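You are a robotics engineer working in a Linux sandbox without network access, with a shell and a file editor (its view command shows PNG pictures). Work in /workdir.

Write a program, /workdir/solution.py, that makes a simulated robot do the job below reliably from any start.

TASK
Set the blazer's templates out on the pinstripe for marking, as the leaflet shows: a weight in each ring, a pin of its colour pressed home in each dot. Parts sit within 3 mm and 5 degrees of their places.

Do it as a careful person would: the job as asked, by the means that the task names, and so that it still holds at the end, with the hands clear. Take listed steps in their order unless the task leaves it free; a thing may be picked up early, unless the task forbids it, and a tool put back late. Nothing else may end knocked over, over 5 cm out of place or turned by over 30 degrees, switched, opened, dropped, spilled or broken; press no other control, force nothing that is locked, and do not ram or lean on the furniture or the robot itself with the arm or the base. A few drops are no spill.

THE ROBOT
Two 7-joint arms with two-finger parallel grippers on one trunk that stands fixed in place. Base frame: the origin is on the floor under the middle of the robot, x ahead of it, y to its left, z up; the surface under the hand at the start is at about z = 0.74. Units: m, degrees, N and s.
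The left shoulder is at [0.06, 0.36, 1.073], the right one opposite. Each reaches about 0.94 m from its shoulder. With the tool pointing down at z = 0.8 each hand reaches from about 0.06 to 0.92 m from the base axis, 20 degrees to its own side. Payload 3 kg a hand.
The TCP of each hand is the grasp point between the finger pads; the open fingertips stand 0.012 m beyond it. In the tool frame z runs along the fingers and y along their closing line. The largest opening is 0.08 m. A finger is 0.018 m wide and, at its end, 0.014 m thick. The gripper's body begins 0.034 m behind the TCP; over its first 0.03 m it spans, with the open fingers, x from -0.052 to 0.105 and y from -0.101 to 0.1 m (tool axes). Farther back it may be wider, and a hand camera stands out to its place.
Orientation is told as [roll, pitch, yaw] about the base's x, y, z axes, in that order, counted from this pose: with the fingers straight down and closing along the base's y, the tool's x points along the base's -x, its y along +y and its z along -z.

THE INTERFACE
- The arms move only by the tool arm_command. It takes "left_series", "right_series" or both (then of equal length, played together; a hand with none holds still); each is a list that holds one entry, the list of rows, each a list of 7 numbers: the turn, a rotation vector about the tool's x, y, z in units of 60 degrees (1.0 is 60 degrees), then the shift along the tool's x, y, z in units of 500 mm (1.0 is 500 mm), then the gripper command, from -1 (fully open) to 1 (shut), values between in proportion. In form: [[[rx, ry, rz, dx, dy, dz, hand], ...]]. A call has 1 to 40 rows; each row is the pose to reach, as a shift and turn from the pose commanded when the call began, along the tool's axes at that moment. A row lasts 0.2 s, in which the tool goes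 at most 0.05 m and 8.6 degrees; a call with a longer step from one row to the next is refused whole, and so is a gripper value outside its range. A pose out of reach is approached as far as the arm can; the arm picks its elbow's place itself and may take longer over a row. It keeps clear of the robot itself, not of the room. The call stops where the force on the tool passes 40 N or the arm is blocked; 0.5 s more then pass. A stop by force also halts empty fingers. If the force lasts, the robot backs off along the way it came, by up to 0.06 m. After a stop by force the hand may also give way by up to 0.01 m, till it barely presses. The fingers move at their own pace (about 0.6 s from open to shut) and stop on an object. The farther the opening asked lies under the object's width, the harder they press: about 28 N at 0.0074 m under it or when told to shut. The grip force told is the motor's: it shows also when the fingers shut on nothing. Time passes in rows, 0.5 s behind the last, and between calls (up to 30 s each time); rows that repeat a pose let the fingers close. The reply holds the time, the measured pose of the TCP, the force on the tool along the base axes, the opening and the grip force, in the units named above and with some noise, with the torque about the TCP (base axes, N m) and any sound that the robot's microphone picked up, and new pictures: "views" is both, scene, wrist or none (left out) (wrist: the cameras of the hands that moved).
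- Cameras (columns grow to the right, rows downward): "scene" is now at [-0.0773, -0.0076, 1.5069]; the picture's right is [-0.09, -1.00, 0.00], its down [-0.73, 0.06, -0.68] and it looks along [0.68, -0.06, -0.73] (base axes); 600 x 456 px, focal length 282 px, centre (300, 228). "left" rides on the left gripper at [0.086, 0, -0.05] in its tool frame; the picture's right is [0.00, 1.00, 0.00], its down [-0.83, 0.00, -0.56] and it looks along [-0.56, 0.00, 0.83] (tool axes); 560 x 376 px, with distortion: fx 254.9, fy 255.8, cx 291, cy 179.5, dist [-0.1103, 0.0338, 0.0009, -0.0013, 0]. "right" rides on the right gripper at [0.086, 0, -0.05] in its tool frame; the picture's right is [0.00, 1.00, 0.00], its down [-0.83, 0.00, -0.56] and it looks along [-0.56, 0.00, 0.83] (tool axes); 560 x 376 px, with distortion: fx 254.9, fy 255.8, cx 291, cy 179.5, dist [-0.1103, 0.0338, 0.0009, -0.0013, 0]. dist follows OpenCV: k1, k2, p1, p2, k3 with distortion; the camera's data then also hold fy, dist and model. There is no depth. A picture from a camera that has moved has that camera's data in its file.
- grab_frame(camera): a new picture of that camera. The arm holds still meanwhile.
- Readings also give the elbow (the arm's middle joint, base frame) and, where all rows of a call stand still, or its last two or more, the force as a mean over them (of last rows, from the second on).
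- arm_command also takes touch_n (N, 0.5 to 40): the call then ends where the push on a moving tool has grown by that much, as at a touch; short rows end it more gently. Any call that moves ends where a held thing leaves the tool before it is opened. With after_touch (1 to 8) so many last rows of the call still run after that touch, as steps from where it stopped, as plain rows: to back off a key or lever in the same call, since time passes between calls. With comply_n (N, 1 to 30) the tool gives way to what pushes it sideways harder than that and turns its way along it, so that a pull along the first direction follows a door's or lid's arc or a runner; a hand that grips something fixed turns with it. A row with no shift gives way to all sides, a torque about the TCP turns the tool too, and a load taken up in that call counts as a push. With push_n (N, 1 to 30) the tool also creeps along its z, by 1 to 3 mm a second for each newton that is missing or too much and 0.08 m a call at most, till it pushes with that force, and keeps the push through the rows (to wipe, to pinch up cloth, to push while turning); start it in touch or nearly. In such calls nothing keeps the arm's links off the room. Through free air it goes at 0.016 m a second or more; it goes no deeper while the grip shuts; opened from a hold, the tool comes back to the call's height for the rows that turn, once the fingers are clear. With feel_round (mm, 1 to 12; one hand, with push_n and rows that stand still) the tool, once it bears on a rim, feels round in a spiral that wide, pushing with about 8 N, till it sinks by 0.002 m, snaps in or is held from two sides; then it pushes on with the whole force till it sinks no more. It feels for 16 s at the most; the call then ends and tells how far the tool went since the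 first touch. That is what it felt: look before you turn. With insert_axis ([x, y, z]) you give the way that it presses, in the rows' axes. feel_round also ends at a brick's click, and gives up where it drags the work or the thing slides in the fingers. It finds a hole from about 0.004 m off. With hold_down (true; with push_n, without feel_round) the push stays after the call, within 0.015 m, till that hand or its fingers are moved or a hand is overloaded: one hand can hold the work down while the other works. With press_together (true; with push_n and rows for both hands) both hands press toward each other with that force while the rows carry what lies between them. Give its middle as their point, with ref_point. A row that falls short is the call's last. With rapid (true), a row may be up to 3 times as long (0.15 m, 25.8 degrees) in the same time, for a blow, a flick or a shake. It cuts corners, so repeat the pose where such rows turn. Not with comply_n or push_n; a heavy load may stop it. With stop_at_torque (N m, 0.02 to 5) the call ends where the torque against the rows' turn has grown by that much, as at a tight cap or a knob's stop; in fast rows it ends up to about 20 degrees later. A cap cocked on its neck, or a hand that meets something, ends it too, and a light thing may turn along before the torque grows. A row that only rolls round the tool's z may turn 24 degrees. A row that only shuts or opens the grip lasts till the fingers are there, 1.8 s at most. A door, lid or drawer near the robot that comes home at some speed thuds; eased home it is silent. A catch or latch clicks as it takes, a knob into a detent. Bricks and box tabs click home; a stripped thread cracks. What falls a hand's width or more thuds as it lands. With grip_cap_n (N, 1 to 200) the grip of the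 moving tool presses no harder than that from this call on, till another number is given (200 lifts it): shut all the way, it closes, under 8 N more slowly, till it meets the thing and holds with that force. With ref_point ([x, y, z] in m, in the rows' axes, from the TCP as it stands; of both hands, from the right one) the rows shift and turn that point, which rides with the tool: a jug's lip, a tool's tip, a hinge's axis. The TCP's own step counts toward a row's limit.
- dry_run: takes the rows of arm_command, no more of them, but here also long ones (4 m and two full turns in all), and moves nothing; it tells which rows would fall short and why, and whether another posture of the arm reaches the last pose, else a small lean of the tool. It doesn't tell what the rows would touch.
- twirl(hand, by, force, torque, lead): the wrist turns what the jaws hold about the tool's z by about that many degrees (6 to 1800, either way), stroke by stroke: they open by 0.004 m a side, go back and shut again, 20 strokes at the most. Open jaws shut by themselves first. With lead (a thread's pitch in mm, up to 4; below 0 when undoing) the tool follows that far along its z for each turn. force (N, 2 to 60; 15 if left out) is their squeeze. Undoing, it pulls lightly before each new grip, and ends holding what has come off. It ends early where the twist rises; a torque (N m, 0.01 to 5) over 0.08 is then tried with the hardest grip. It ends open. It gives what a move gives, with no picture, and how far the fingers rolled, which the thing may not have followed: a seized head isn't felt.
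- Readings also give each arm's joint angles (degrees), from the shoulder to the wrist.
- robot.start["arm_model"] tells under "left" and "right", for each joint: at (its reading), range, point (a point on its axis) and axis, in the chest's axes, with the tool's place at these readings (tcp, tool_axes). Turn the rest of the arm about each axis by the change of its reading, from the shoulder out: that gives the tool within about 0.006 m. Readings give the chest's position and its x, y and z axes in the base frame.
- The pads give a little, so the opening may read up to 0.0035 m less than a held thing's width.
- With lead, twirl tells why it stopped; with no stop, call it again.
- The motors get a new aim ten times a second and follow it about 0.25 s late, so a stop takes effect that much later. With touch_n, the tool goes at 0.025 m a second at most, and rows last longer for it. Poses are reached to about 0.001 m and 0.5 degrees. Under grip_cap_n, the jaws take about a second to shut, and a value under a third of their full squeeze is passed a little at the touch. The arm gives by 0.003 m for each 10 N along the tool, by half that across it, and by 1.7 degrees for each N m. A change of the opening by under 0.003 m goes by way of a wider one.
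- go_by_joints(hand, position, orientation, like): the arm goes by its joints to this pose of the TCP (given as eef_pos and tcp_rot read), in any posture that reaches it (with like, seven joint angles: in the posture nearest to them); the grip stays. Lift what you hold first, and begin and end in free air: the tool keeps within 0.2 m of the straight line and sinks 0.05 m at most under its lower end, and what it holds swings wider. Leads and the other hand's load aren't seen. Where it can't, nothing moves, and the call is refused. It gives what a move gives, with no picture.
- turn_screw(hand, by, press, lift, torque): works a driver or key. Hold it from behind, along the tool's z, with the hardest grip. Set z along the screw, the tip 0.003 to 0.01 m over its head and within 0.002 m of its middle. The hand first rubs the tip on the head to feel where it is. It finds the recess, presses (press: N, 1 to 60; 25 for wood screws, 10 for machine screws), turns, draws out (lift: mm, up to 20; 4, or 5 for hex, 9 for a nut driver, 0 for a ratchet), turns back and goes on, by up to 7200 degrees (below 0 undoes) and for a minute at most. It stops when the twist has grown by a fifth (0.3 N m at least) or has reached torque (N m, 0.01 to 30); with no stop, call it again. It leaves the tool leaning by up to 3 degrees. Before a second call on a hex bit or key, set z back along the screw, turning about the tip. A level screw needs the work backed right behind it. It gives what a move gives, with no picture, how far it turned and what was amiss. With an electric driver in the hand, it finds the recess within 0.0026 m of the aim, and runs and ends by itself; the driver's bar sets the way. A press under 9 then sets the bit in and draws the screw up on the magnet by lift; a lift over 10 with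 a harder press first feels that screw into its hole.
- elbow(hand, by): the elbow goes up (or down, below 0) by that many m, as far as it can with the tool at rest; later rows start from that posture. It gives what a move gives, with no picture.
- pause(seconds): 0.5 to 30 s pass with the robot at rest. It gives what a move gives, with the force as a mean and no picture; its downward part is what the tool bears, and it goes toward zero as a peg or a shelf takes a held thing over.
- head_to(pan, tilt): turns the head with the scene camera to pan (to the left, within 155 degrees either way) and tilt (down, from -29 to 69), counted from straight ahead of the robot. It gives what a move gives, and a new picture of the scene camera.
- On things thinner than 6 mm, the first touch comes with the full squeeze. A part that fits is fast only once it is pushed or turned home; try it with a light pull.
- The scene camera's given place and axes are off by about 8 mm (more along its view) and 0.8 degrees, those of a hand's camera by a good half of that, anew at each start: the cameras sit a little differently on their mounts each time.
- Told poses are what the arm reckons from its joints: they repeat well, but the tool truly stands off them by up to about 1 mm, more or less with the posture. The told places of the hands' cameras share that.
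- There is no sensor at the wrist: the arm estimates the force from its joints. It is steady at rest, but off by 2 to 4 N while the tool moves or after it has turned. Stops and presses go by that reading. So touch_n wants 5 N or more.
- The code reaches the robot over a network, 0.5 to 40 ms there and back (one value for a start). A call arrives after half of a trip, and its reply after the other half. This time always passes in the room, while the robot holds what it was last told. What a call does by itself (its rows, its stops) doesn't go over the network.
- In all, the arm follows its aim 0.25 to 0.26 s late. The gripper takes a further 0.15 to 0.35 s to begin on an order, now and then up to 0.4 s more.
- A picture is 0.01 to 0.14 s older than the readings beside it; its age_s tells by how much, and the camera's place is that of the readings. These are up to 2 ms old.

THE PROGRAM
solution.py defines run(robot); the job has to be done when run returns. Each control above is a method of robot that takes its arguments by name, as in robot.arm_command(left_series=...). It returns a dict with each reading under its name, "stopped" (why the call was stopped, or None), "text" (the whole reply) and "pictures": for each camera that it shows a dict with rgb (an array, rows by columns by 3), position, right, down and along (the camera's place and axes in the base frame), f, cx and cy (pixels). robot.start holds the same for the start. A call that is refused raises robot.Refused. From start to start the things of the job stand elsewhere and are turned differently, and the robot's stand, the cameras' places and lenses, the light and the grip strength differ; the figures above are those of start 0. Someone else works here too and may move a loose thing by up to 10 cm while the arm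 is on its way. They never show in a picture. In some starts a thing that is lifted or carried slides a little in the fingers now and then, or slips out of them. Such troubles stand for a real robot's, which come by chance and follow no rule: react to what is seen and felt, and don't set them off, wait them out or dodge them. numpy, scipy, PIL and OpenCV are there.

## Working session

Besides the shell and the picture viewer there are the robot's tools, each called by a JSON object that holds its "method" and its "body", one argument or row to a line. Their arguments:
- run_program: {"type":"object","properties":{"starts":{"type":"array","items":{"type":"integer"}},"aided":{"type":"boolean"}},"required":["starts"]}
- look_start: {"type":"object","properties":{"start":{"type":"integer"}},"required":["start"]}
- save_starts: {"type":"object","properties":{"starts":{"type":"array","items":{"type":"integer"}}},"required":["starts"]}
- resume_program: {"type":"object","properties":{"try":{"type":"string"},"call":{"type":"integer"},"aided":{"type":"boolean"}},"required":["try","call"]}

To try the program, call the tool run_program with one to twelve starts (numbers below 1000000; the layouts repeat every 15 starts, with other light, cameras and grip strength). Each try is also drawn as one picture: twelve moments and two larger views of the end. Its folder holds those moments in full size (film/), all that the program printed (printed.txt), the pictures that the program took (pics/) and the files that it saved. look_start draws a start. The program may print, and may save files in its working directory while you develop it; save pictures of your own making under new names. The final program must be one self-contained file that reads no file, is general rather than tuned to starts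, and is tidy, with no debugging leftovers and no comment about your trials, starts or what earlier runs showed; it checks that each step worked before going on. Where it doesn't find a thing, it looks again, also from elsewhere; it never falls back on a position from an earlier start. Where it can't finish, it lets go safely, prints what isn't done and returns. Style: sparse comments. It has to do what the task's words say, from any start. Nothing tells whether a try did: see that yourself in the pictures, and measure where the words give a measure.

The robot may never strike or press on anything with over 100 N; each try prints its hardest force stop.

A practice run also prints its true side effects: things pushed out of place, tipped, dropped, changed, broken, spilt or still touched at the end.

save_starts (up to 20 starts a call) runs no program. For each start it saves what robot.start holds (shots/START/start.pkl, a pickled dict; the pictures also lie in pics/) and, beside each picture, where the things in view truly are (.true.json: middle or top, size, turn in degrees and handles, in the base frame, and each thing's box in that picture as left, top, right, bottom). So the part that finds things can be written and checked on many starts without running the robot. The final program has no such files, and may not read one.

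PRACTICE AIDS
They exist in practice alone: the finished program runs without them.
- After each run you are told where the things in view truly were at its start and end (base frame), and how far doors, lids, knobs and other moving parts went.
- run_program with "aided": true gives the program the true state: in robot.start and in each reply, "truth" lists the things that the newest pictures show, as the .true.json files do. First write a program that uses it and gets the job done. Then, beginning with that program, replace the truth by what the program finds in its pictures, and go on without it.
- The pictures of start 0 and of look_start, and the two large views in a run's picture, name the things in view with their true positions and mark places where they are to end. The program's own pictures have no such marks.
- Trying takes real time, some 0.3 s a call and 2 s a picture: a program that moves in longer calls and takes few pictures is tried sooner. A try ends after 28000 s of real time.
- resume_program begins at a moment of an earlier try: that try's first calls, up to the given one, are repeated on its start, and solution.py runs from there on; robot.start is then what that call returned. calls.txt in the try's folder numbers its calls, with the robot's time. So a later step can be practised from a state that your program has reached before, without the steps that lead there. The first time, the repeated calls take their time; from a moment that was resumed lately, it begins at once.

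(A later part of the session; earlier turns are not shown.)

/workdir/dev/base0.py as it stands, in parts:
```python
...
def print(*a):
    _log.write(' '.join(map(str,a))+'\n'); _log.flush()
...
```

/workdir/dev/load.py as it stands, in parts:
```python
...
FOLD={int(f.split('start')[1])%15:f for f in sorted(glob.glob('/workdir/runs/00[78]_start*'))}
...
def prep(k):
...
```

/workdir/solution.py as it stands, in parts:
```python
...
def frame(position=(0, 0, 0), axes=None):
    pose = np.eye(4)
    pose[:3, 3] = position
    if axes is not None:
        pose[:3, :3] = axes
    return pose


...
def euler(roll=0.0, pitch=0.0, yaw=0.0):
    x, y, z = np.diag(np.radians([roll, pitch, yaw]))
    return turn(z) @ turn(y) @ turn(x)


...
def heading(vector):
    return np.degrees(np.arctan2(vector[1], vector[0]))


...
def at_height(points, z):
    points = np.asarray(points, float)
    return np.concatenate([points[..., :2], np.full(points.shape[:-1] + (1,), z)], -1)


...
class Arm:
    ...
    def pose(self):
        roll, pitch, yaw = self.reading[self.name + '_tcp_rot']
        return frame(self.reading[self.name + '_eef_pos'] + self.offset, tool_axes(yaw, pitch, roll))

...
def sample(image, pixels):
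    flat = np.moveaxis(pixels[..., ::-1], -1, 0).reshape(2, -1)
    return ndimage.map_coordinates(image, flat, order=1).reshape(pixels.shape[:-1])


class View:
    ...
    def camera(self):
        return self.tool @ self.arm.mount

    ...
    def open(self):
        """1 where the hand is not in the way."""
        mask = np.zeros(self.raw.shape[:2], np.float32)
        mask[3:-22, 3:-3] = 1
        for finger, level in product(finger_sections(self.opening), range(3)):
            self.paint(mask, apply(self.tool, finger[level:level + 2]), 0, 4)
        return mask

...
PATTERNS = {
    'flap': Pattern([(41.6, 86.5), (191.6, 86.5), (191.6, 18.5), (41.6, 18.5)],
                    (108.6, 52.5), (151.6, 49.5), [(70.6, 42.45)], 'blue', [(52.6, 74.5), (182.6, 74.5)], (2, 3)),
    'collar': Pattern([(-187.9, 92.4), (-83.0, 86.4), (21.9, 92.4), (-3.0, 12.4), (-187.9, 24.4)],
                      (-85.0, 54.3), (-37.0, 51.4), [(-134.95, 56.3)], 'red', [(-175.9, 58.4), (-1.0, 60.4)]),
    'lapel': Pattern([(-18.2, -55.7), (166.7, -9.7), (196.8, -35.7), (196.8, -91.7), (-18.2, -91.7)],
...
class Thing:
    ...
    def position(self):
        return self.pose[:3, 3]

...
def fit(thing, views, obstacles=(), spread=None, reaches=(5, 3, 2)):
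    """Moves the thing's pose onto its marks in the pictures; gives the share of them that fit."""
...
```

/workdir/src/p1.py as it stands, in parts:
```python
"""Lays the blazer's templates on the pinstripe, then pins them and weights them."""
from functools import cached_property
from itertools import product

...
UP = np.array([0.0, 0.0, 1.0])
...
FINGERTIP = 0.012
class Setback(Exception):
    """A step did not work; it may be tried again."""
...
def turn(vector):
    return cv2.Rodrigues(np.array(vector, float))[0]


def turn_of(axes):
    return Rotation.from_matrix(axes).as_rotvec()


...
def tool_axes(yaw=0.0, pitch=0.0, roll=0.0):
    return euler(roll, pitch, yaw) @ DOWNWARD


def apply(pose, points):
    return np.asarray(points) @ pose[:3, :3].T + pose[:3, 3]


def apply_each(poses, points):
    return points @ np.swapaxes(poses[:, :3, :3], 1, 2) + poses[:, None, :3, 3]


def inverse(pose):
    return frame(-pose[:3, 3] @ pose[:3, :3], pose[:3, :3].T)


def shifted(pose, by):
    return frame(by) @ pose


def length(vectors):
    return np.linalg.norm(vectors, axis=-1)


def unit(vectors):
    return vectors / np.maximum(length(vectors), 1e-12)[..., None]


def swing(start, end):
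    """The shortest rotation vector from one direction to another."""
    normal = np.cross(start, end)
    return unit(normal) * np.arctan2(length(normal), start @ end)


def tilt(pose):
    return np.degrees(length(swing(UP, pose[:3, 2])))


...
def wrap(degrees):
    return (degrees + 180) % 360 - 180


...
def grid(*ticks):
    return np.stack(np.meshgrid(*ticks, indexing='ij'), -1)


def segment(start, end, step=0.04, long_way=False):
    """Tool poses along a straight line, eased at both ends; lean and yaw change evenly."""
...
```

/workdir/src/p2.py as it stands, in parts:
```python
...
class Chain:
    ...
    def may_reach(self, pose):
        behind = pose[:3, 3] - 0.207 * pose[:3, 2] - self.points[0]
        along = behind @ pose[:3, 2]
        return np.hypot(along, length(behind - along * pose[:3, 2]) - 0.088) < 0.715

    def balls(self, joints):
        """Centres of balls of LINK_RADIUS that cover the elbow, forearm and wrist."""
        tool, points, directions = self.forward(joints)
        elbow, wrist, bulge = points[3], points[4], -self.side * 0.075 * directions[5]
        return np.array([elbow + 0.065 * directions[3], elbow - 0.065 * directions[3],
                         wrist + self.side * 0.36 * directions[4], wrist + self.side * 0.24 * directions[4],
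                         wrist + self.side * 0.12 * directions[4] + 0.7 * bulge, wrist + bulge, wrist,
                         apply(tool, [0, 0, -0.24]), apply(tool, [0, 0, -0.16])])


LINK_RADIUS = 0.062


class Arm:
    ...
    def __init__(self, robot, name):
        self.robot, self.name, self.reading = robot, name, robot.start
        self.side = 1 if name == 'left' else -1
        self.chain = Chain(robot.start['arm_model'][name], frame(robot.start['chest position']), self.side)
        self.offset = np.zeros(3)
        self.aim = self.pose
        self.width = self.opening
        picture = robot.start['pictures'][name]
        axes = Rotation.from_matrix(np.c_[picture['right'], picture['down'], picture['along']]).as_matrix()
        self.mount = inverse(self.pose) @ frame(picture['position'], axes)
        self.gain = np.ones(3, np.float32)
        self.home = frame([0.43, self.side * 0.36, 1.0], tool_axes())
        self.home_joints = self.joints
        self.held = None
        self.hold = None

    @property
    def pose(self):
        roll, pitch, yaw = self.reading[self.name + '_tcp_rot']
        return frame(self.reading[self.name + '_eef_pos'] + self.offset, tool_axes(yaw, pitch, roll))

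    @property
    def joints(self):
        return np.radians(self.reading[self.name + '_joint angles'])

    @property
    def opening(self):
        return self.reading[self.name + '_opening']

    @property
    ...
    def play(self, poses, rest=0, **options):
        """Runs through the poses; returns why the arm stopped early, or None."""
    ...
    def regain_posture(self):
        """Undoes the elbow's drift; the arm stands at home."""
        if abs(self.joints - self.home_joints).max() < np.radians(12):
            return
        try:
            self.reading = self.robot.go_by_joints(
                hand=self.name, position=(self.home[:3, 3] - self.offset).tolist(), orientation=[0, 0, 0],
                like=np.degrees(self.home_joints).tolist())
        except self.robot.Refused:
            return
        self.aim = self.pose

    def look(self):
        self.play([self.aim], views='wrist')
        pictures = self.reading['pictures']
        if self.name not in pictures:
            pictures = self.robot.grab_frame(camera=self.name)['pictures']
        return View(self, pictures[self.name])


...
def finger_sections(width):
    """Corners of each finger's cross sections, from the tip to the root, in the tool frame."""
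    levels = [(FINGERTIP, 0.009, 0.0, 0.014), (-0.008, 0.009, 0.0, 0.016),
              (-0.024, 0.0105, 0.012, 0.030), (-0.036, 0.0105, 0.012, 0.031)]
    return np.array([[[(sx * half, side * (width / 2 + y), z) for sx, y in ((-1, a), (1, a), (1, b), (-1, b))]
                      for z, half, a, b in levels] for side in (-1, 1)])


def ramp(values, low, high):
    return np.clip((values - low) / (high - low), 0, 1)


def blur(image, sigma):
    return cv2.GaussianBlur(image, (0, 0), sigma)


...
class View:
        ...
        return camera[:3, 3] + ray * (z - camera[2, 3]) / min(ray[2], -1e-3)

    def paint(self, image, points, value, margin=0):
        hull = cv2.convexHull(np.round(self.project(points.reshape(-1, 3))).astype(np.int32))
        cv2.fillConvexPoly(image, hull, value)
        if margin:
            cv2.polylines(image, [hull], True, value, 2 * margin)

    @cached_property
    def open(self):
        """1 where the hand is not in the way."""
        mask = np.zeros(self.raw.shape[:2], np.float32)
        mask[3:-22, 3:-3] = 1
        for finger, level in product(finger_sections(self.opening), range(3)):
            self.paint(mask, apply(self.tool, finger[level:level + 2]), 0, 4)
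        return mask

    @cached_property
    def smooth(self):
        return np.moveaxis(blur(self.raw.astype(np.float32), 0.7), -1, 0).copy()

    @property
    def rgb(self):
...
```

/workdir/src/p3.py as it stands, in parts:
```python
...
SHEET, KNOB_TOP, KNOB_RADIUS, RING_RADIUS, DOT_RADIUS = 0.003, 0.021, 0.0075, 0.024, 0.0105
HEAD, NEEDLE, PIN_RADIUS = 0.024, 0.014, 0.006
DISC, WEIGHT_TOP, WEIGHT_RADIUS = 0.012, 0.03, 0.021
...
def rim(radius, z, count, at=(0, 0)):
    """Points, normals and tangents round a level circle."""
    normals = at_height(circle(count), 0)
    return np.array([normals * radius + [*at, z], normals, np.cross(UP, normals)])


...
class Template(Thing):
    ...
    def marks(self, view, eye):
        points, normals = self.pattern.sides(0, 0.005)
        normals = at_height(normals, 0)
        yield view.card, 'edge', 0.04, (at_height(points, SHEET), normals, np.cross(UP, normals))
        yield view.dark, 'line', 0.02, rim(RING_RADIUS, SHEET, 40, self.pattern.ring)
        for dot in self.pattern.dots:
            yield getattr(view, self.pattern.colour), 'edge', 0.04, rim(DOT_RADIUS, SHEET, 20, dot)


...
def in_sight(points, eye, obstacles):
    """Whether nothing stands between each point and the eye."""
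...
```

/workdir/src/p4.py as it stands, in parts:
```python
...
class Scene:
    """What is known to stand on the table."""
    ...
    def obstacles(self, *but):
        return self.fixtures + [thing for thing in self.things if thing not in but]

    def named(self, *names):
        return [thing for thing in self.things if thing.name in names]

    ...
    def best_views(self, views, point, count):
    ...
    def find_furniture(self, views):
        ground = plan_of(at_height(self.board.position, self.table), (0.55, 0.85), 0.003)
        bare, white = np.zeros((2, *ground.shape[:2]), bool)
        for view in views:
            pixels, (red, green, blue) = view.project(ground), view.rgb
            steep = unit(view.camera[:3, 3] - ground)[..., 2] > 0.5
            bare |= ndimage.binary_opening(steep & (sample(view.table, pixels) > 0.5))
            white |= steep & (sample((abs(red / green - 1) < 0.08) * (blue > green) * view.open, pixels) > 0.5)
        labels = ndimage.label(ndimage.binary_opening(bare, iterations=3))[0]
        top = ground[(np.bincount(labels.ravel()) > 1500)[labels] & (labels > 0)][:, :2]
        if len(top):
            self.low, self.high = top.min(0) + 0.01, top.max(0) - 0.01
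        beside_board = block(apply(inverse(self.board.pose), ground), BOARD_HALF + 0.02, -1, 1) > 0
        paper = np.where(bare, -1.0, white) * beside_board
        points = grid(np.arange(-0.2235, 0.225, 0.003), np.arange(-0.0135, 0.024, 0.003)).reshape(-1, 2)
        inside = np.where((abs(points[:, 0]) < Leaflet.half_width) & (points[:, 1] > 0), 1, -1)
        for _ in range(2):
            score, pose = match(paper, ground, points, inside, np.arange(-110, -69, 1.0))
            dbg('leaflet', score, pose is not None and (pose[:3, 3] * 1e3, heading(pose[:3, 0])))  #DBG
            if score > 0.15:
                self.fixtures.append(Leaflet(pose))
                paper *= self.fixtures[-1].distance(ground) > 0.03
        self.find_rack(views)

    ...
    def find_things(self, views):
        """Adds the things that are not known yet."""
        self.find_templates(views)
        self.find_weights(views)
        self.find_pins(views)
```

```bash
cd /workdir && python - <<'E'
s=open('src/p4.py').read()
s=s.replace("(abs(red / green - 1) < 0.08) * (blue > green) * view.open","(abs(red / green - 1) < 0.12) * (blue > 0.9 * green) * view.open")
s=s.replace("            white |= steep & (sample((abs(red / green - 1) < 0.12) * (blue > 0.9 * green) * view.open, pixels) > 0.5)\n","            pale = (abs(red / green - 1) < 0.12) * (blue > 0.9 * green) * view.open\n            white |= steep & (sample(pale, pixels) > 0.5)\n")
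s=s.replace("paper = np.where(bare, -1.0, white) * beside_board","paper = np.where(bare, -1.0, white) * beside_board * (ground[..., 0] < self.high[0] - 0.05)")
s=s.replace("if score > 0.15:\n                self.fixtures.append(Leaflet","if score > 0.45:\n                self.fixtures.append(Leaflet")
open('src/p4.py','w').write(s)
E
cat src/p[1-4].py src/collect.py src/dbg.py > solution.py; cd dev; python t4.py 9 10 14 | grep ==; python - <<'E'
from load import *
r,arms,V,T,b=prep(14); V=[v for v in V if v.n not in (1,12)]; S.dbg=lambda *a:0
sc=Scene(b); sc.find_furniture([v for v in V if v.camera[2,3]>1.0]); sc.find_things(V)
print([(t.name,t.position[:2]) for t in sc.things])
# residual bias by mark type (px, + = model outside the found edge), single views
for k in (3,9,12):
    r,arms,V,T,b=prep(k); V=[v for v in V if v.n not in (1,12)]
    sc=Scene(b); sc.find_furniture([v for v in V if v.camera[2,3]>1.0]); sc.find_things(V)
    for t in sc.named(*PATTERNS)[:3]+sc.named('weight')[:1]:
        o=[]
        for v in sc.best_views(V,t.position,3):
            t.pose=frame(at_height(t.position,.74),euler(yaw=heading(t.pose[:3,0])))
            sh=fit(t,[v],sc.obstacles(),[.02,.02,0,0,0,.2*isinstance(t,Template)]); n=np.cumsum([len(x[1]) for x in t.traces])
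            o.append('v%d %s %.2f %s'%(v.n,(t.position[:2]*1e3).round(1),sh,np.array([np.median(x) for x in np.split(t.res,n[:-1])][:3])))
        print(k,t.name,*o)
E
```

```text
== 9 t 1 2 0.94 0.38 0.47 [-375. -543.] [424. 760.] L[-50. 224.]-90.0 R[140. 165.]-90.0 13
== 10 t 1 3 0.94 0.46 0.45 [-375. -543.] [424. 760.] L[-14. 218.]-88.0 L[-713.  116.]-90.0 R[140.  165.5]-90.0 13
== 14 t 1 2 0.94 0.65 0.46 [-381. -543.] [424. 778.] L[  1. 215.]-91.0 L[-614.  119.]-91.0 R[140.5 165.5]-90.0 12
[('collar', array([0.61, 0.3 ])), ('lapel', array([ 0.45, -0.24])), ('cuff', array([ 0.61, -0.43])), ('weight', array([0.78, 0.08])), ('weight', array([0.77, 0.22])), ('weight', array([0.85, 0.34])), ('weight', array([0.41, 0.39])), ('red', array([ 0.74, -0.42])), ('red', array([0.73, 0.03])), ('red', array([ 0.73, -0.12])), ('blue', array([ 0.48, -0.38])), ('blue', array([ 0.78, -0.27]))]
3 collar v20 [634.8 255.7] 0.99 [-0.6  -0.05  0.42] v21 [634.2 255.8] 0.95 [-0.67  0.01  0.51] v13 [635.3 256. ] 0.79 [-0.79 -0.03  0.47]
3 flap v20 [672.6 366.6] 0.92 [-0.69 -0.09  0.69] v21 [672.  366.3] 0.86 [-0.84 -0.01  0.63] v19 [673.  367.1] 0.72 [-1.16 -0.06  0.68]
3 lapel v9 [ 608.1 -313.3] 0.66 [-0.94   nan  0.7 ] v10 [ 607.2 -314.1] 0.71 [-1.11 -0.02  0.58] v2 [ 606.5 -314.4] 0.58 [-0.92  0.01  1.29]
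3 weight v19 [776.8   1.1] 1.00 [0.26] v8 [777.3   0.7] 0.88 [0.2] v16 [777.7   0.3] 0.91 [0.23]
9 collar v20 [607.2 250.3] 1.00 [-0.54 -0.06   nan] v21 [607.4 250.3] 0.99 [-0.69 -0.02  0.56] v13 [606.9 249.7] 1.00 [-0.45 -0.01  0.71]
9 flap v21 [508.7 388.2] 1.00 [-0.58 -0.05  0.62] v22 [509. 388.] 0.92 [-0.59 -0.06  0.54]
9 lapel v9 [ 611.2 -328. ] 0.99 [-0.56   nan  0.21] v10 [ 610.7 -327.5] 0.91 [-0.81 -0.03  0.31] v2 [ 611.  -327.9] 0.70 [-1.09 -0.04  0.54]
9 weight v19 [780.9  95.4] 0.89 [0.03] v7 [781.7  96.2] 0.86 [0.19] v20 [781.3  95.6] 1.00 [0.25]
12 cuff v10 [ 491.  -431.5] 0.70 [-0.93 -0.01  0.71] v2 [ 492.1 -431.4] 0.65 [-0.73 -0.05   nan] v11 [ 491.1 -432.3] 0.65 [-1.13 -0.04  0.62]
12 collar v21 [499.1 323.5] 0.98 [-0.67 -0.03  0.49] v13 [499.6 323.6] 0.82 [-1.03 -0.04  0.53]
12 flap v20 [682.1 448.1] 0.92 [-0.77  0.17  0.65] v21 [681.3 447.4] 0.84 [-0.93 -0.03  0.51] v19 [681.7 446.7] 0.75 [-0.36  1.09  0.78]
12 weight v19 [765.8  59.7] 0.86 [0.17] v7 [766.5  59.8] 1.00 [0.25] v8 [765.8  59.6] 0.88 [0.43]
numpy/_core/fromnumeric.py:3860: RuntimeWarning: Mean of empty slice.
  return _methods._mean(a, axis=axis, dtype=dtype,
numpy/_core/_methods.py:144: RuntimeWarning: invalid value encountered in scalar divide
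  ret = ret.dtype.type(ret / rcount)
```

```bash
cd /workdir && python - <<'E'
s=open('src/p4.py').read()
s=s.replace("bare, white = np.zeros((2, *ground.shape[:2]), bool)","seen, bare, white = np.zeros((3, *ground.shape[:2]), bool)")
s=s.replace("            bare |= ndimage","            seen |= steep & (sample(view.open, pixels) > 0.5)\n            bare |= ndimage")
s=s.replace("np.where(bare, -1.0, white) * beside_board","np.where(white & ~bare, 1.0, -1.0) * seen * beside_board")
open('src/p4.py','w').write(s)
s=open('src/p2.py').read()
s=s.replace('''    @cached_property
    def dark(self):''','''    @cached_property
    def yellow(self):
        _, green, blue = self.rgb
        return (green - blue) / blur(green, 10)

    @cached_property
    def dark(self):''')
open('src/p2.py','w').write(s)
s=open('src/p3.py').read()
s=s.replace("yield view.card, 'edge', 0.04,","yield view.yellow, 'edge', 0.03,")
s=s.replace("yield getattr(view, self.pattern.colour), 'edge', 0.04, rim(DOT","yield -view.yellow, 'edge', 0.03, rim(DOT")
open('src/p3.py','w').write(s)
E
cat > src/p5.py <<'E'
# ---------------------------------------------------------------- grasps

def shell(low, high, step):
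    """Points on the sides and the leading face of a box."""
    points = grid(*(np.linspace(a, b, int(np.ceil((b - a) / step)) + 1) for a, b in zip(low, high))).reshape(-1, 3)
    return points[np.isclose(points, high).any(1) | np.isclose(points, low)[:, :2].any(1)]


def shut_fingers():
    points = []
    for finger in finger_sections(1e-6):
        for level in (0, 0.2, 0.4, 0.6, 0.8, 1, 1.33, 1.67, 2, 3):
            corners = finger[int(level)] + (finger[min(int(level) + 1, 3)] - finger[int(level)]) * (level % 1)
            for part in np.arange(0, 1, 0.2 if level < 0.5 else 0.5):
                points.append(corners + (np.roll(corners, 1, 0) - corners) * part)
        points.append(0.4 * finger[0] + 0.6 * finger[0].mean(0))
    return np.vstack(points)


SHUT_FINGERS = shut_fingers()
HAND = np.vstack([shell((-0.022, -0.102, -0.05), (0.022, 0.102, -0.034), 0.018),
                  shell((-0.032, -0.103, -0.105), (0.032, 0.103, -0.07), 0.035),
                  shell((-0.052, -0.016, -0.084), (-0.02, 0.016, -0.046), 0.02),
                  shell((0.05, -0.017, -0.072), (0.106, 0.017, -0.032), 0.02)]
                 + [rim(0.048, z, 10)[0] for z in (-0.11, -0.15, -0.2)])
PAD_HALF, OPEN = 0.009, 0.08


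def finger_points(width):
    return SHUT_FINGERS + np.sign(SHUT_FINGERS) * [0, 0.5, 0] * np.asarray(width)[..., None, None]


@dataclass
class Grasp:
    arm: Arm
    pose: np.ndarray
    width: float
    cost: float
    ready: bool = True  # whether the thing can go on to its place as this grasp holds it
    force: float = 200


def drop_of_fingers(axes, width):
    """How far the lowest corner of the fingers lies under the TCP."""
    return abs(axes[2]) @ [PAD_HALF, width / 2 + 0.014, FINGERTIP]


def knob_grasps(thing):
    foot = apply(thing.pose, (DISC if isinstance(thing, Weight) else SHEET) * UP)
    for yaw, pitch, width in product(range(-180, 180, 10), (0, 10, -10, 20, -20, 30, 40), (0.04, 0.026)):
        axes = tool_axes(yaw, pitch)
        height = 0.003 + drop_of_fingers(axes, width)
        position = foot + height * UP - 0.006 * at_height(axes[:, 2], 0)
        yield frame(position, axes), width, abs(pitch) / 6 + (width < 0.03)


def standing_grasps(pin):
    for yaw, width, stand_off in product(range(-180, 180, 10), (0.028, 0.02), (0.021, 0.025)):
        axes = turn(swing(UP, pin.pose[:3, 2])) @ tool_axes(yaw)
        yield frame(apply(pin.pose, stand_off * UP), axes), width, (width < 0.025) + 2 * (stand_off > 0.022)


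def lying_grasps(pin):
    """Across the head or from end to end. Only a square hold by the head's foot leaves room for the other hand."""
    ground = pin.middle[2] - PIN_RADIUS
    along = np.linspace(0, HEAD, 9)
    head = np.vstack([rim(PIN_RADIUS, z, 4)[0][1::2] for z in along])
    outline = apply(pin.pose, np.vstack([head, np.outer(np.linspace(0, -NEEDLE, 5), UP)]))
    leans = [(0, 0)] + list(product((10, -10, 20, -20, 30, 40), (0, 5, -5)))
    for skew, (pitch, roll) in product(range(-180, 180, 6), leans):
        axes = tool_axes(heading(pin.pose[:3, 2]) + skew, pitch, roll)
        off_square = abs(wrap(2 * skew)) / 2
        endwise = off_square > 55
        local = (outline - pin.middle) @ axes
        rims = local[:len(head)].reshape(-1, 2, 3)
        if endwise:
            contacts = np.array([[local[-1], rims[-1, abs(rims[-1, :, 1] - local[-1, 1]).argmax()]]])
            shifts = contacts[0, :, 0].mean() + np.array([0, 0.002, -0.002, 0.004, -0.004, 0.006, -0.006])
            base = 1.5 + ((90 - off_square) / 13) ** 2
        else:
            contacts = rims[1:-1]
            shifts = [(pin.position - pin.middle) @ axes[:, 0], 0, 0.004, -0.004, 0.008, -0.008]
            base = (off_square / 17) ** 2
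        for (i, shift), gap, lift in product(enumerate(shifts), (0.006, 0.0025), (0.0013, 0.004)):
            between = local[abs(local[:, 0] - shift) < PAD_HALF + 0.002, 1]
            width = np.ptp(between) + 2 * gap
            tcp = np.array([shift, (between.min() + between.max()) / 2, 0])
            tcp[2] = (ground + lift + drop_of_fingers(axes, width) - pin.middle[2] - axes[2] @ tcp) / axes[2, 2]
            on_pads = contacts - tcp
            margin = np.minimum(PAD_HALF - abs(on_pads[..., 0]), FINGERTIP - on_pads[..., 2]).min(1).max()
            ready = i == 0 and abs(skew) <= 12 and pitch == 0 and lift < 0.002
            if margin > 0.001:
                cost = base + abs(pitch) / 15 + abs(roll) / 5 + 1.2 * (gap < 0.003) + 8 * ramp(-margin, -0.0045, 0) ** 2
                cost += 0 if ready or endwise else abs(shift) / 0.008
                yield frame(pin.middle + axes @ tcp, axes), width, cost, ready, 10 if endwise else 200


# ---------------------------------------------------------------- moving about

class Mover:
    """Plans and runs moves that keep clear of the scene and of the other arm."""

    def __init__(self, arms, scene):
        self.arms, self.scene = arms, scene

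    def other(self, arm):
        return self.arms[arm is self.arms[0]]

    def room(self, poses, width, load=None, but=()):
        """The clearance of the hand, and of the points it carries, at each pose."""
        poses = np.array(poses)
        body = apply_each(poses, HAND)
        room = np.minimum(self.scene.room(body, but), body[..., 2] - self.scene.table).min(1) - 0.004
        for points in [finger_points(width)] + [load] * (load is not None):
            room = np.minimum(room, self.scene.room(apply_each(poses, points), but).min(1))
        return room

    def follow(self, arm, joints, poses, apart=0.0):
        """The posture after a path, or None if it is out of reach or a link comes too near to something."""
        postures = arm.chain.follow(joints, poses)
        if postures is None:
            return None
        balls = np.array([arm.chain.balls(posture) for posture in [joints] + postures])
        room = self.scene.room(balls[:, :LINK_BALLS], self.scene.things, 0.1).min(1)
        if apart:
            other = self.other(arm)
            gaps = length(balls[:, :, None] - other.chain.balls(other.joints)).min((1, 2))
            room = np.minimum(room, gaps - apart + LINK_RADIUS)
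        return postures[-1] if room.min() >= min(LINK_RADIUS, room[0] - 0.002) else None

    def route(self, arm, start, joints, goal, width, load=None, but=(), apart=0.0):
        """Poses that lead to the goal, and the posture there; or None."""
        if not arm.chain.may_reach(goal):
            return None
        needed = min(0.012, self.room([start, goal], width, load, but).min() - 0.001)
        hopeless = {False: 0, True: 0}
        for detour, height, long_way in product((0, 1, 2), (0.08, 0.115, 0.2), (False, True)):
            if hopeless[long_way] > 2 * detour + 1:
                continue
            z = max(self.scene.table + height, min(start[2, 3], goal[2, 3]))
            stops = [shifted(pose, max(z - pose[2, 3], 0) * UP) for pose in (start, goal)]
            if detour:
                front = [shifted(pose, [min(self.scene.board.position[0] + 0.06 - pose[0, 3], 0), 0, 0])
                         for pose in stops]
                turning = [frame(at_height(self.scene.board.position + [-0.08, arm.side * 0.1, 0], z + 0.04),
                                 pose[:3, :3]) for pose in stops]
                stops = [stops[0], front[0], *turning * (detour - 1), front[1], stops[1]]
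            stops = [start, *stops, goal]
            poses = [pose for i, (a, b) in enumerate(zip(stops, stops[1:])) if not np.allclose(a, b, atol=1e-5)
                     for pose in segment(a, b, 0.035, long_way and i == len(stops) // 2 - 1)] or [goal]
            between = [(a + b) / 2 for a, b in zip([start] + poses, poses)]
            if self.room(poses + between, width, load, but).min() >= needed:
                posture = self.follow(arm, joints, poses, apart)
                if posture is not None:
                    return poses, posture
                hopeless[long_way] += 1
        return None

    def way_to(self, arm, goal, width=None, apart=0.0):
        return self.route(arm, arm.aim, arm.joints, goal, width or max(arm.width, arm.opening), arm.load, apart=apart)

    def go(self, arm, goal, width=None):
        way = self.way_to(arm, goal, width, ARMS_APART)
        if way is None:
            raise Setback(f'the {arm.name} arm finds no clear way')
        if width:
            arm.width = width
        trouble = arm.play(way[0])
        if trouble:
            raise Setback(f'the {arm.name} arm was stopped: {trouble}')

    def park(self, arm):
        if not np.allclose(arm.aim, arm.home, atol=0.01):
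            self.go(arm, arm.home)
        if not arm.held:
            arm.regain_posture()

    def take_turn(self, arm):
        self.park(self.other(arm))

    def viewpoints(self, arm, thing):
        """Hand poses that show the thing, each with its worth and the direction from the thing."""
        points = apply(thing.pose, thing.body)
        points = at_height(points, 0) + np.maximum(points[:, 2:], points[:, 2].mean() + 0.003) * UP
        middle, obstacles = points.mean(0), self.scene.obstacles(thing)
        distances = (0.19, 0.25, 0.32) if isinstance(thing, Template) else (0.15, 0.19, 0.25, 0.32)
        for yaw, pitch, distance in product(range(-180, 180, 30), (40, 25, 10, -5), distances):
            axes = tool_axes(yaw, pitch)
            direction = -axes @ arm.mount[:3, :3] @ unit(np.array([0, -0.1, 1]))
            eye = middle + distance * direction
            pose = frame(eye - axes @ arm.mount[:3, 3], axes)
            if arm.chain.may_reach(pose):
                oblique = isinstance(thing, Pin) and thing.standing
                slope = -abs(direction[2] - 0.8) if oblique else direction[2]
                turning = length(turn_of(arm.aim[:3, :3].T @ axes))
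                worth = 3 * in_sight(points, eye, obstacles).mean() + 3 * slope - 7 * distance - 0.25 * turning
                yield worth, direction, pose

    def look_at(self, arm, thing, count):
        """Pictures of the thing from well apart."""
        self.take_turn(arm)
        options = sorted(self.viewpoints(arm, thing), key=lambda option: -option[0])
        views, used = [], []
        for _, direction, pose in options:
            if len(views) < count and all(direction @ other < 0.88 for other in used):
                if self.room([pose], OPEN)[0] > 0.015 and self.way_to(arm, pose, OPEN, ARMS_APART):
                    self.go(arm, pose, OPEN)
                    views.append(arm.look())
                    used.append(direction)
        if not views:
            raise Setback('there is no place to look from')
        return views

    def best_first(self, grasps, thing):
        """The grasps that have room, the most promising first."""
        grasps, waiting = sorted(grasps, key=lambda grasp: grasp.cost), []
        for first in range(0, len(grasps), 60):
            batch, rest = grasps[first:first + 60], grasps[first + 60:]
            poses, widths = [grasp.pose for grasp in batch], [grasp.width for grasp in batch]
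            for grasp, room in zip(batch, self.room(poses, widths, but=[thing])):
                if room > 0:
                    grasp.cost += 7 * ramp(-room, -0.004, 0) ** 2 + ramp(-room, -0.015, 0)
                    grasp.room = room  #DBG
                    waiting.append(grasp)
            waiting.sort(key=lambda grasp: -grasp.cost)
            while waiting and (not rest or waiting[-1].cost <= rest[0].cost):
                yield waiting.pop()


E
python - <<'E'
s=open('/workdir/src/p1.py').read()
s=s.replace("from functools","from dataclasses import dataclass\nfrom functools").replace("from itertools import product","from itertools import islice, product").replace("from dataclasses","from copy import copy\nfrom dataclasses")
open('/workdir/src/p1.py','w').write(s)
s=open('/workdir/src/p2.py').read()
s=s.replace('''that cover the elbow, forearm and wrist."""''','''that cover the elbow, forearm and wrist, then the hand."""''')
s=s.replace('''                         apply(tool, [0, 0, -0.24]), apply(tool, [0, 0, -0.16])])''','''                         *apply(tool, [(0, 0, -0.24), (0, 0, -0.16), (0, 0.06, -0.07), (0, -0.06, -0.07),
                                       (0.06, 0, -0.05), (0, 0, -0.035)])])''')
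s=s.replace("LINK_RADIUS = 0.062\n","LINK_RADIUS, LINK_BALLS, ARMS_APART = 0.062, 8, 0.135\n")
s=s.replace('''    @property
    def force(self):''','''    @property
    def load(self):
        return apply(self.hold, self.held.body) if self.held else None

    @property
    def force(self):''')
s=s.replace("        self.home_joints = self.joints\n","")
s=s.replace('''        if abs(self.joints - self.home_joints).max() < np.radians(12):''','''        square = self.joints * [0, 1, 0, 1, 0, 1, 0]
        if abs(self.joints - square).max() < np.radians(12):''').replace("like=np.degrees(self.home_joints)","like=np.degrees(square)")
open('/workdir/src/p2.py','w').write(s)
E
cat > dev/t5.py <<'E'
from load import *
import time
def scene_of(k):
    r,arms,V,T,b=prep(k); V=[v for v in V if v.n not in (1,12)]; S.dbg=lambda *a:0
    sc=Scene(b); sc.find_furniture([v for v in V if v.camera[2,3]>1.0]); sc.find_things(V)
    for a in arms.values():
        q=a.chain.follow(a.joints,segment(a.aim,a.home))[-1]*[0,1,0,1,0,1,0]; q=a.chain.follow(q,[a.home])[-1]
        a.reading=dict(a.reading); a.reading[a.name+'_joint angles']=np.degrees(q); a.aim=a.home
    return sc,Mover([arms['right'],arms['left']],sc)
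if __name__=='__main__':
  for k in map(int,sys.argv[1:]) if sys.argv[1:] else sorted(FOLD):
    sc,m=scene_of(k); print('==',k,len(sc.things),len(sc.fixtures))
    for p in sc.named('red','blue','weight',*PATTERNS):
        t=time.time(); gen=knob_grasps if not isinstance(p,Pin) else standing_grasps if p.standing else lying_grasps
        G=[Grasp(a,*g) for g in gen(p) for a in m.arms if a.chain.may_reach(g[0])]
        for g in G: g.cost+=2.5*(not g.ready)
        for i,g in enumerate(m.best_first(G,p)):
            w=m.way_to(g.arm,shifted(g.pose,.05*UP),g.width)
            if w and m.follow(g.arm,w[1],segment(w[0][-1],g.pose)) is not None:
                sk=abs(90-np.degrees(np.arccos(g.pose[:3,1]@p.pose[:3,2])))
                if g.cost>2.4 or i>3: print('  ',p.name,p.position[:2],g.arm.name,'cost %.1f room %.1f w %.0f skew %.0f lean %.0f'%(g.cost,g.room*1e3,g.width*1e3,sk,180-tilt(g.pose)),g.ready,i,'%.0fs'%(time.time()-t))
                break
        else: print('  NONE',p.name,p.position)
E
cat src/p[1-5].py src/collect.py src/dbg.py > solution.py; cd dev; python t5.py
```

```text
== 1 13 12
   red [0.79 0.12] left cost 5.8 room 6.2 w 50 skew 84 lean 10 False 0 1s
   blue [ 0.8  -0.12] right cost 16.3 room 2.8 w 38 skew 54 lean 10 False 0 2s
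   blue [0.75 0.13] left cost 4.2 room 13.3 w 50 skew 88 lean 180 False 0 1s
== 2 13 12
   weight [0.89 0.13] left cost 5.0 room 21.1 w 40 skew 0 lean 30 True 0 0s
   red [ 0.79 -0.21] right cost 4.6 room 6.8 w 50 skew 88 lean 180 False 0 1s
   blue [ 0.9  -0.43] right cost 7.0 room 6.1 w 50 skew 84 lean 20 False 0 1s
   blue [ 0.81 -0.45] right cost 3.2 room 2.0 w 26 skew 12 lean 180 True 0 1s
== 3 13 12
   red [0.73 0.15] left cost 4.8 room 9.4 w 50 skew 84 lean 180 False 0 1s
   blue [0.77 0.06] left cost 3.0 room 7.6 w 24 skew 0 lean 180 False 0 1s
== 4 13 12
   weight [0.88 0.15] left cost 3.3 room 16.1 w 40 skew 0 lean 20 True 0 0s
  NONE red [ 0.88 -0.39  0.75]
   red [ 0.73 -0.33] right cost 4.9 room 4.6 w 50 skew 84 lean 180 False 0 1s
   blue [ 0.77 -0.04] right cost 4.2 room 14.7 w 50 skew 84 lean 180 False 0 1s
   blue [ 0.86 -0.45] right cost 6.7 room 16.0 w 30 skew 18 lean 20 False 0 1s
== 5 13 12
   red [ 0.73 -0.2 ] right cost 5.6 room 5.5 w 32 skew 24 lean 180 False 0 2s
   red [ 0.79 -0.03] right cost 6.5 room 4.8 w 50 skew 78 lean 10 False 0 2s
== 6 13 12
   weight [0.89 0.25] left cost 3.3 room 26.0 w 40 skew 0 lean 20 True 0 0s
   red [ 0.75 -0.  ] left cost 4.6 room 6.3 w 50 skew 90 lean 180 False 0 1s
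  NONE blue [ 0.58 -0.53  0.75]
== 7 13 12
== 8 13 12
   red [ 0.73 -0.17] right cost 6.0 room 2.6 w 50 skew 84 lean 180 False 0 2s
   red [ 0.88 -0.33] right cost 8.0 room 5.6 w 50 skew 78 lean 20 False 0 1s
== 9 13 11
  NONE weight [ 0.9  -0.25  0.74]
   red [0.78 0.02] left cost 4.6 room 8.6 w 50 skew 84 lean 180 False 0 1s
   blue [ 0.74 -0.24] right cost 9.8 room 2.2 w 36 skew 36 lean 180 False 0 2s
== 10 13 12
   weight [0.77 0.  ] left cost 5.8 room 3.8 w 40 skew 0 lean 30 True 0 0s
   red [ 0.74 -0.06] right cost 8.1 room 2.2 w 50 skew 72 lean 180 False 0 1s
   red [0.77 0.19] left cost 4.9 room 5.5 w 50 skew 84 lean 180 False 0 1s
   red [0.75 0.07] left cost 5.3 room 3.4 w 50 skew 84 lean 180 False 0 1s
   blue [ 0.5  -0.21] left cost 5.7 room 3.2 w 26 skew 6 lean 10 False 0 2s
== 11 13 12
   red [ 0.51 -0.23] right cost 7.3 room 3.6 w 50 skew 89 lean 180 False 1 2s
   red [ 0.73 -0.11] right cost 14.2 room 3.5 w 38 skew 54 lean 180 False 0 4s
== 12 13 12
   red [ 0.8  -0.01] right cost 13.5 room 0.2 w 50 skew 89 lean 10 False 0 2s
   red [ 0.83 -0.25] right cost 5.0 room 5.0 w 50 skew 84 lean 180 False 0 1s
   red [0.77 0.26] left cost 4.1 room 13.7 w 50 skew 89 lean 180 False 0 2s
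== 13 13 12
   red [ 0.76 -0.  ] left cost 4.9 room 6.0 w 50 skew 84 lean 180 False 0 1s
   red [ 0.87 -0.34] right cost 6.5 room 5.1 w 27 skew 12 lean 20 False 0 1s
== 14 13 12
   red [0.73 0.03] left cost 19.5 room 2.3 w 38 skew 54 lean 180 False 0 4s
   blue [ 0.48 -0.38] right cost 2.5 room 26.0 w 24 skew 0 lean 180 False 11 7s
   blue [ 0.78 -0.27] right cost 4.1 room 15.4 w 50 skew 90 lean 180 False 0 1s
```

```bash
cd /workdir && python - <<'E'
s=open('src/p1.py').read()
s=s.replace("np.degrees(length(swing(UP, pose[:3, 2])))","np.degrees(np.arccos(np.clip(pose[2, 2], -1, 1)))")
open('src/p1.py','w').write(s)
s=open('src/p4.py').read()
s=s.replace("top.min(0) + 0.01, top.max(0) - 0.01","top.min(0), top.max(0)")
open('src/p4.py','w').write(s)
s=open('src/p5.py').read()
s=s.replace('''    for yaw, pitch, width in product(range(-180, 180, 10), (0, 10, -10, 20, -20, 30, 40), (0.04, 0.026)):
        axes = tool_axes(yaw, pitch)
        height = 0.003 + drop_of_fingers(axes, width)
        position = foot + height * UP - 0.006 * at_height(axes[:, 2], 0)
        yield frame(position, axes), width, abs(pitch) / 6 + (width < 0.03)
''','''    for yaw, pitch, width, lift in product(range(-180, 180, 10), (0, *PITCHES), (0.04, 0.026), (0.003, 0.0105)):
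        axes = tool_axes(yaw, pitch)
        position = foot + (lift + drop_of_fingers(axes, width)) * UP - 0.004 * at_height(axes[:, 2], 0)
        yield frame(position, axes), width, abs(pitch) / 6 + (width < 0.03) + 5 * (lift > 0.005)
''')
s=s.replace("product((10, -10, 20, -20, 30, 40), (0, 5, -5))","product(PITCHES, (0, 5, -5))")
s=s.replace("PAD_HALF, OPEN = 0.009, 0.08\n","PAD_HALF, OPEN = 0.009, 0.08\nPITCHES = (10, -10, 20, -18, -26, 30, 40, 48)\n")
s=s.replace("base = (off_square / 17) ** 2","base = min((off_square / 17) ** 2, 5)")
open('src/p5.py','w').write(s)
E
cat src/p[1-5].py src/collect.py src/dbg.py > solution.py; cd dev; python t5.py 4 6 9 10| grep -v "cost [234]"; python - <<'E'
from t5 import *
for k,n,near in((4,'red',(.88,-.39)),(9,'weight',(.9,-.25))):
    sc,m=scene_of(k); p=min(sc.named(n),key=lambda t:length(t.position[:2]-near)); a=m.arms[0]
    G=[Grasp(a,*g) for g in (knob_grasps if n=='weight' else lying_grasps)(p) if a.chain.may_reach(g[0])]
    R=np.concatenate([m.room([g.pose for g in G[i:i+100]],[g.width for g in G[i:i+100]],but=[p]) for i in range(0,len(G),100)])
    print(k,len(G),apply(inverse(sc.fixtures[9].pose),p.position)*1e3)
    for i in np.argsort(-R)[:4]: g=G[i]; print('  ',R[i].round(4),round(g.cost,1),round(heading(-g.pose[:3,0])),round(180-tilt(g.pose)), m.way_to(a,shifted(g.pose,.05*UP),g.width) is not None)
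E
```

```text
== 4 13 12
   red [ 0.88 -0.39] right cost 18.5 room 1.1 w 50 skew 72 lean 48 False 0 2s
   blue [ 0.86 -0.45] right cost 6.6 room 9.9 w 30 skew 18 lean 18 False 0 1s
== 6 13 12
   blue [ 0.58 -0.53] right cost 8.7 room 4.0 w 32 skew 24 lean 18 False 0 2s
== 9 13 11
   weight [ 0.9  -0.25] right cost 10.8 room 1.9 w 40 skew 0 lean 48 True 0 0s
   blue [ 0.74 -0.24] right cost 8.2 room 4.8 w 38 skew 54 lean 0 False 0 2s
== 10 13 12
   weight [0.77 0.  ] left cost 6.3 room 3.0 w 40 skew 0 lean 30 True 0 0s
   red [ 0.74 -0.06] right cost 8.1 room 2.2 w 50 skew 72 lean 0 False 0 2s
   red [0.75 0.07] left cost 5.3 room 3.4 w 50 skew 84 lean 0 False 0 2s
   blue [ 0.5  -0.21] left cost 5.7 room 3.2 w 26 skew 6 lean 10 False 0 2s
4 856 [267.92  51.86   6.36]
   0.0011 11.4 -119 48 True
   0.0011 12.6 -119 48 True
   -0.0059 12.1 37 18 True
   -0.0059 10.9 37 18 True
9 202 [261.29  68.55   0.  ]
   0.002 10.3 50 26 True
   0.002 9.3 50 26 True
   0.0019 8.0 -140 48 True
   0.0019 13.0 -140 48 True
```

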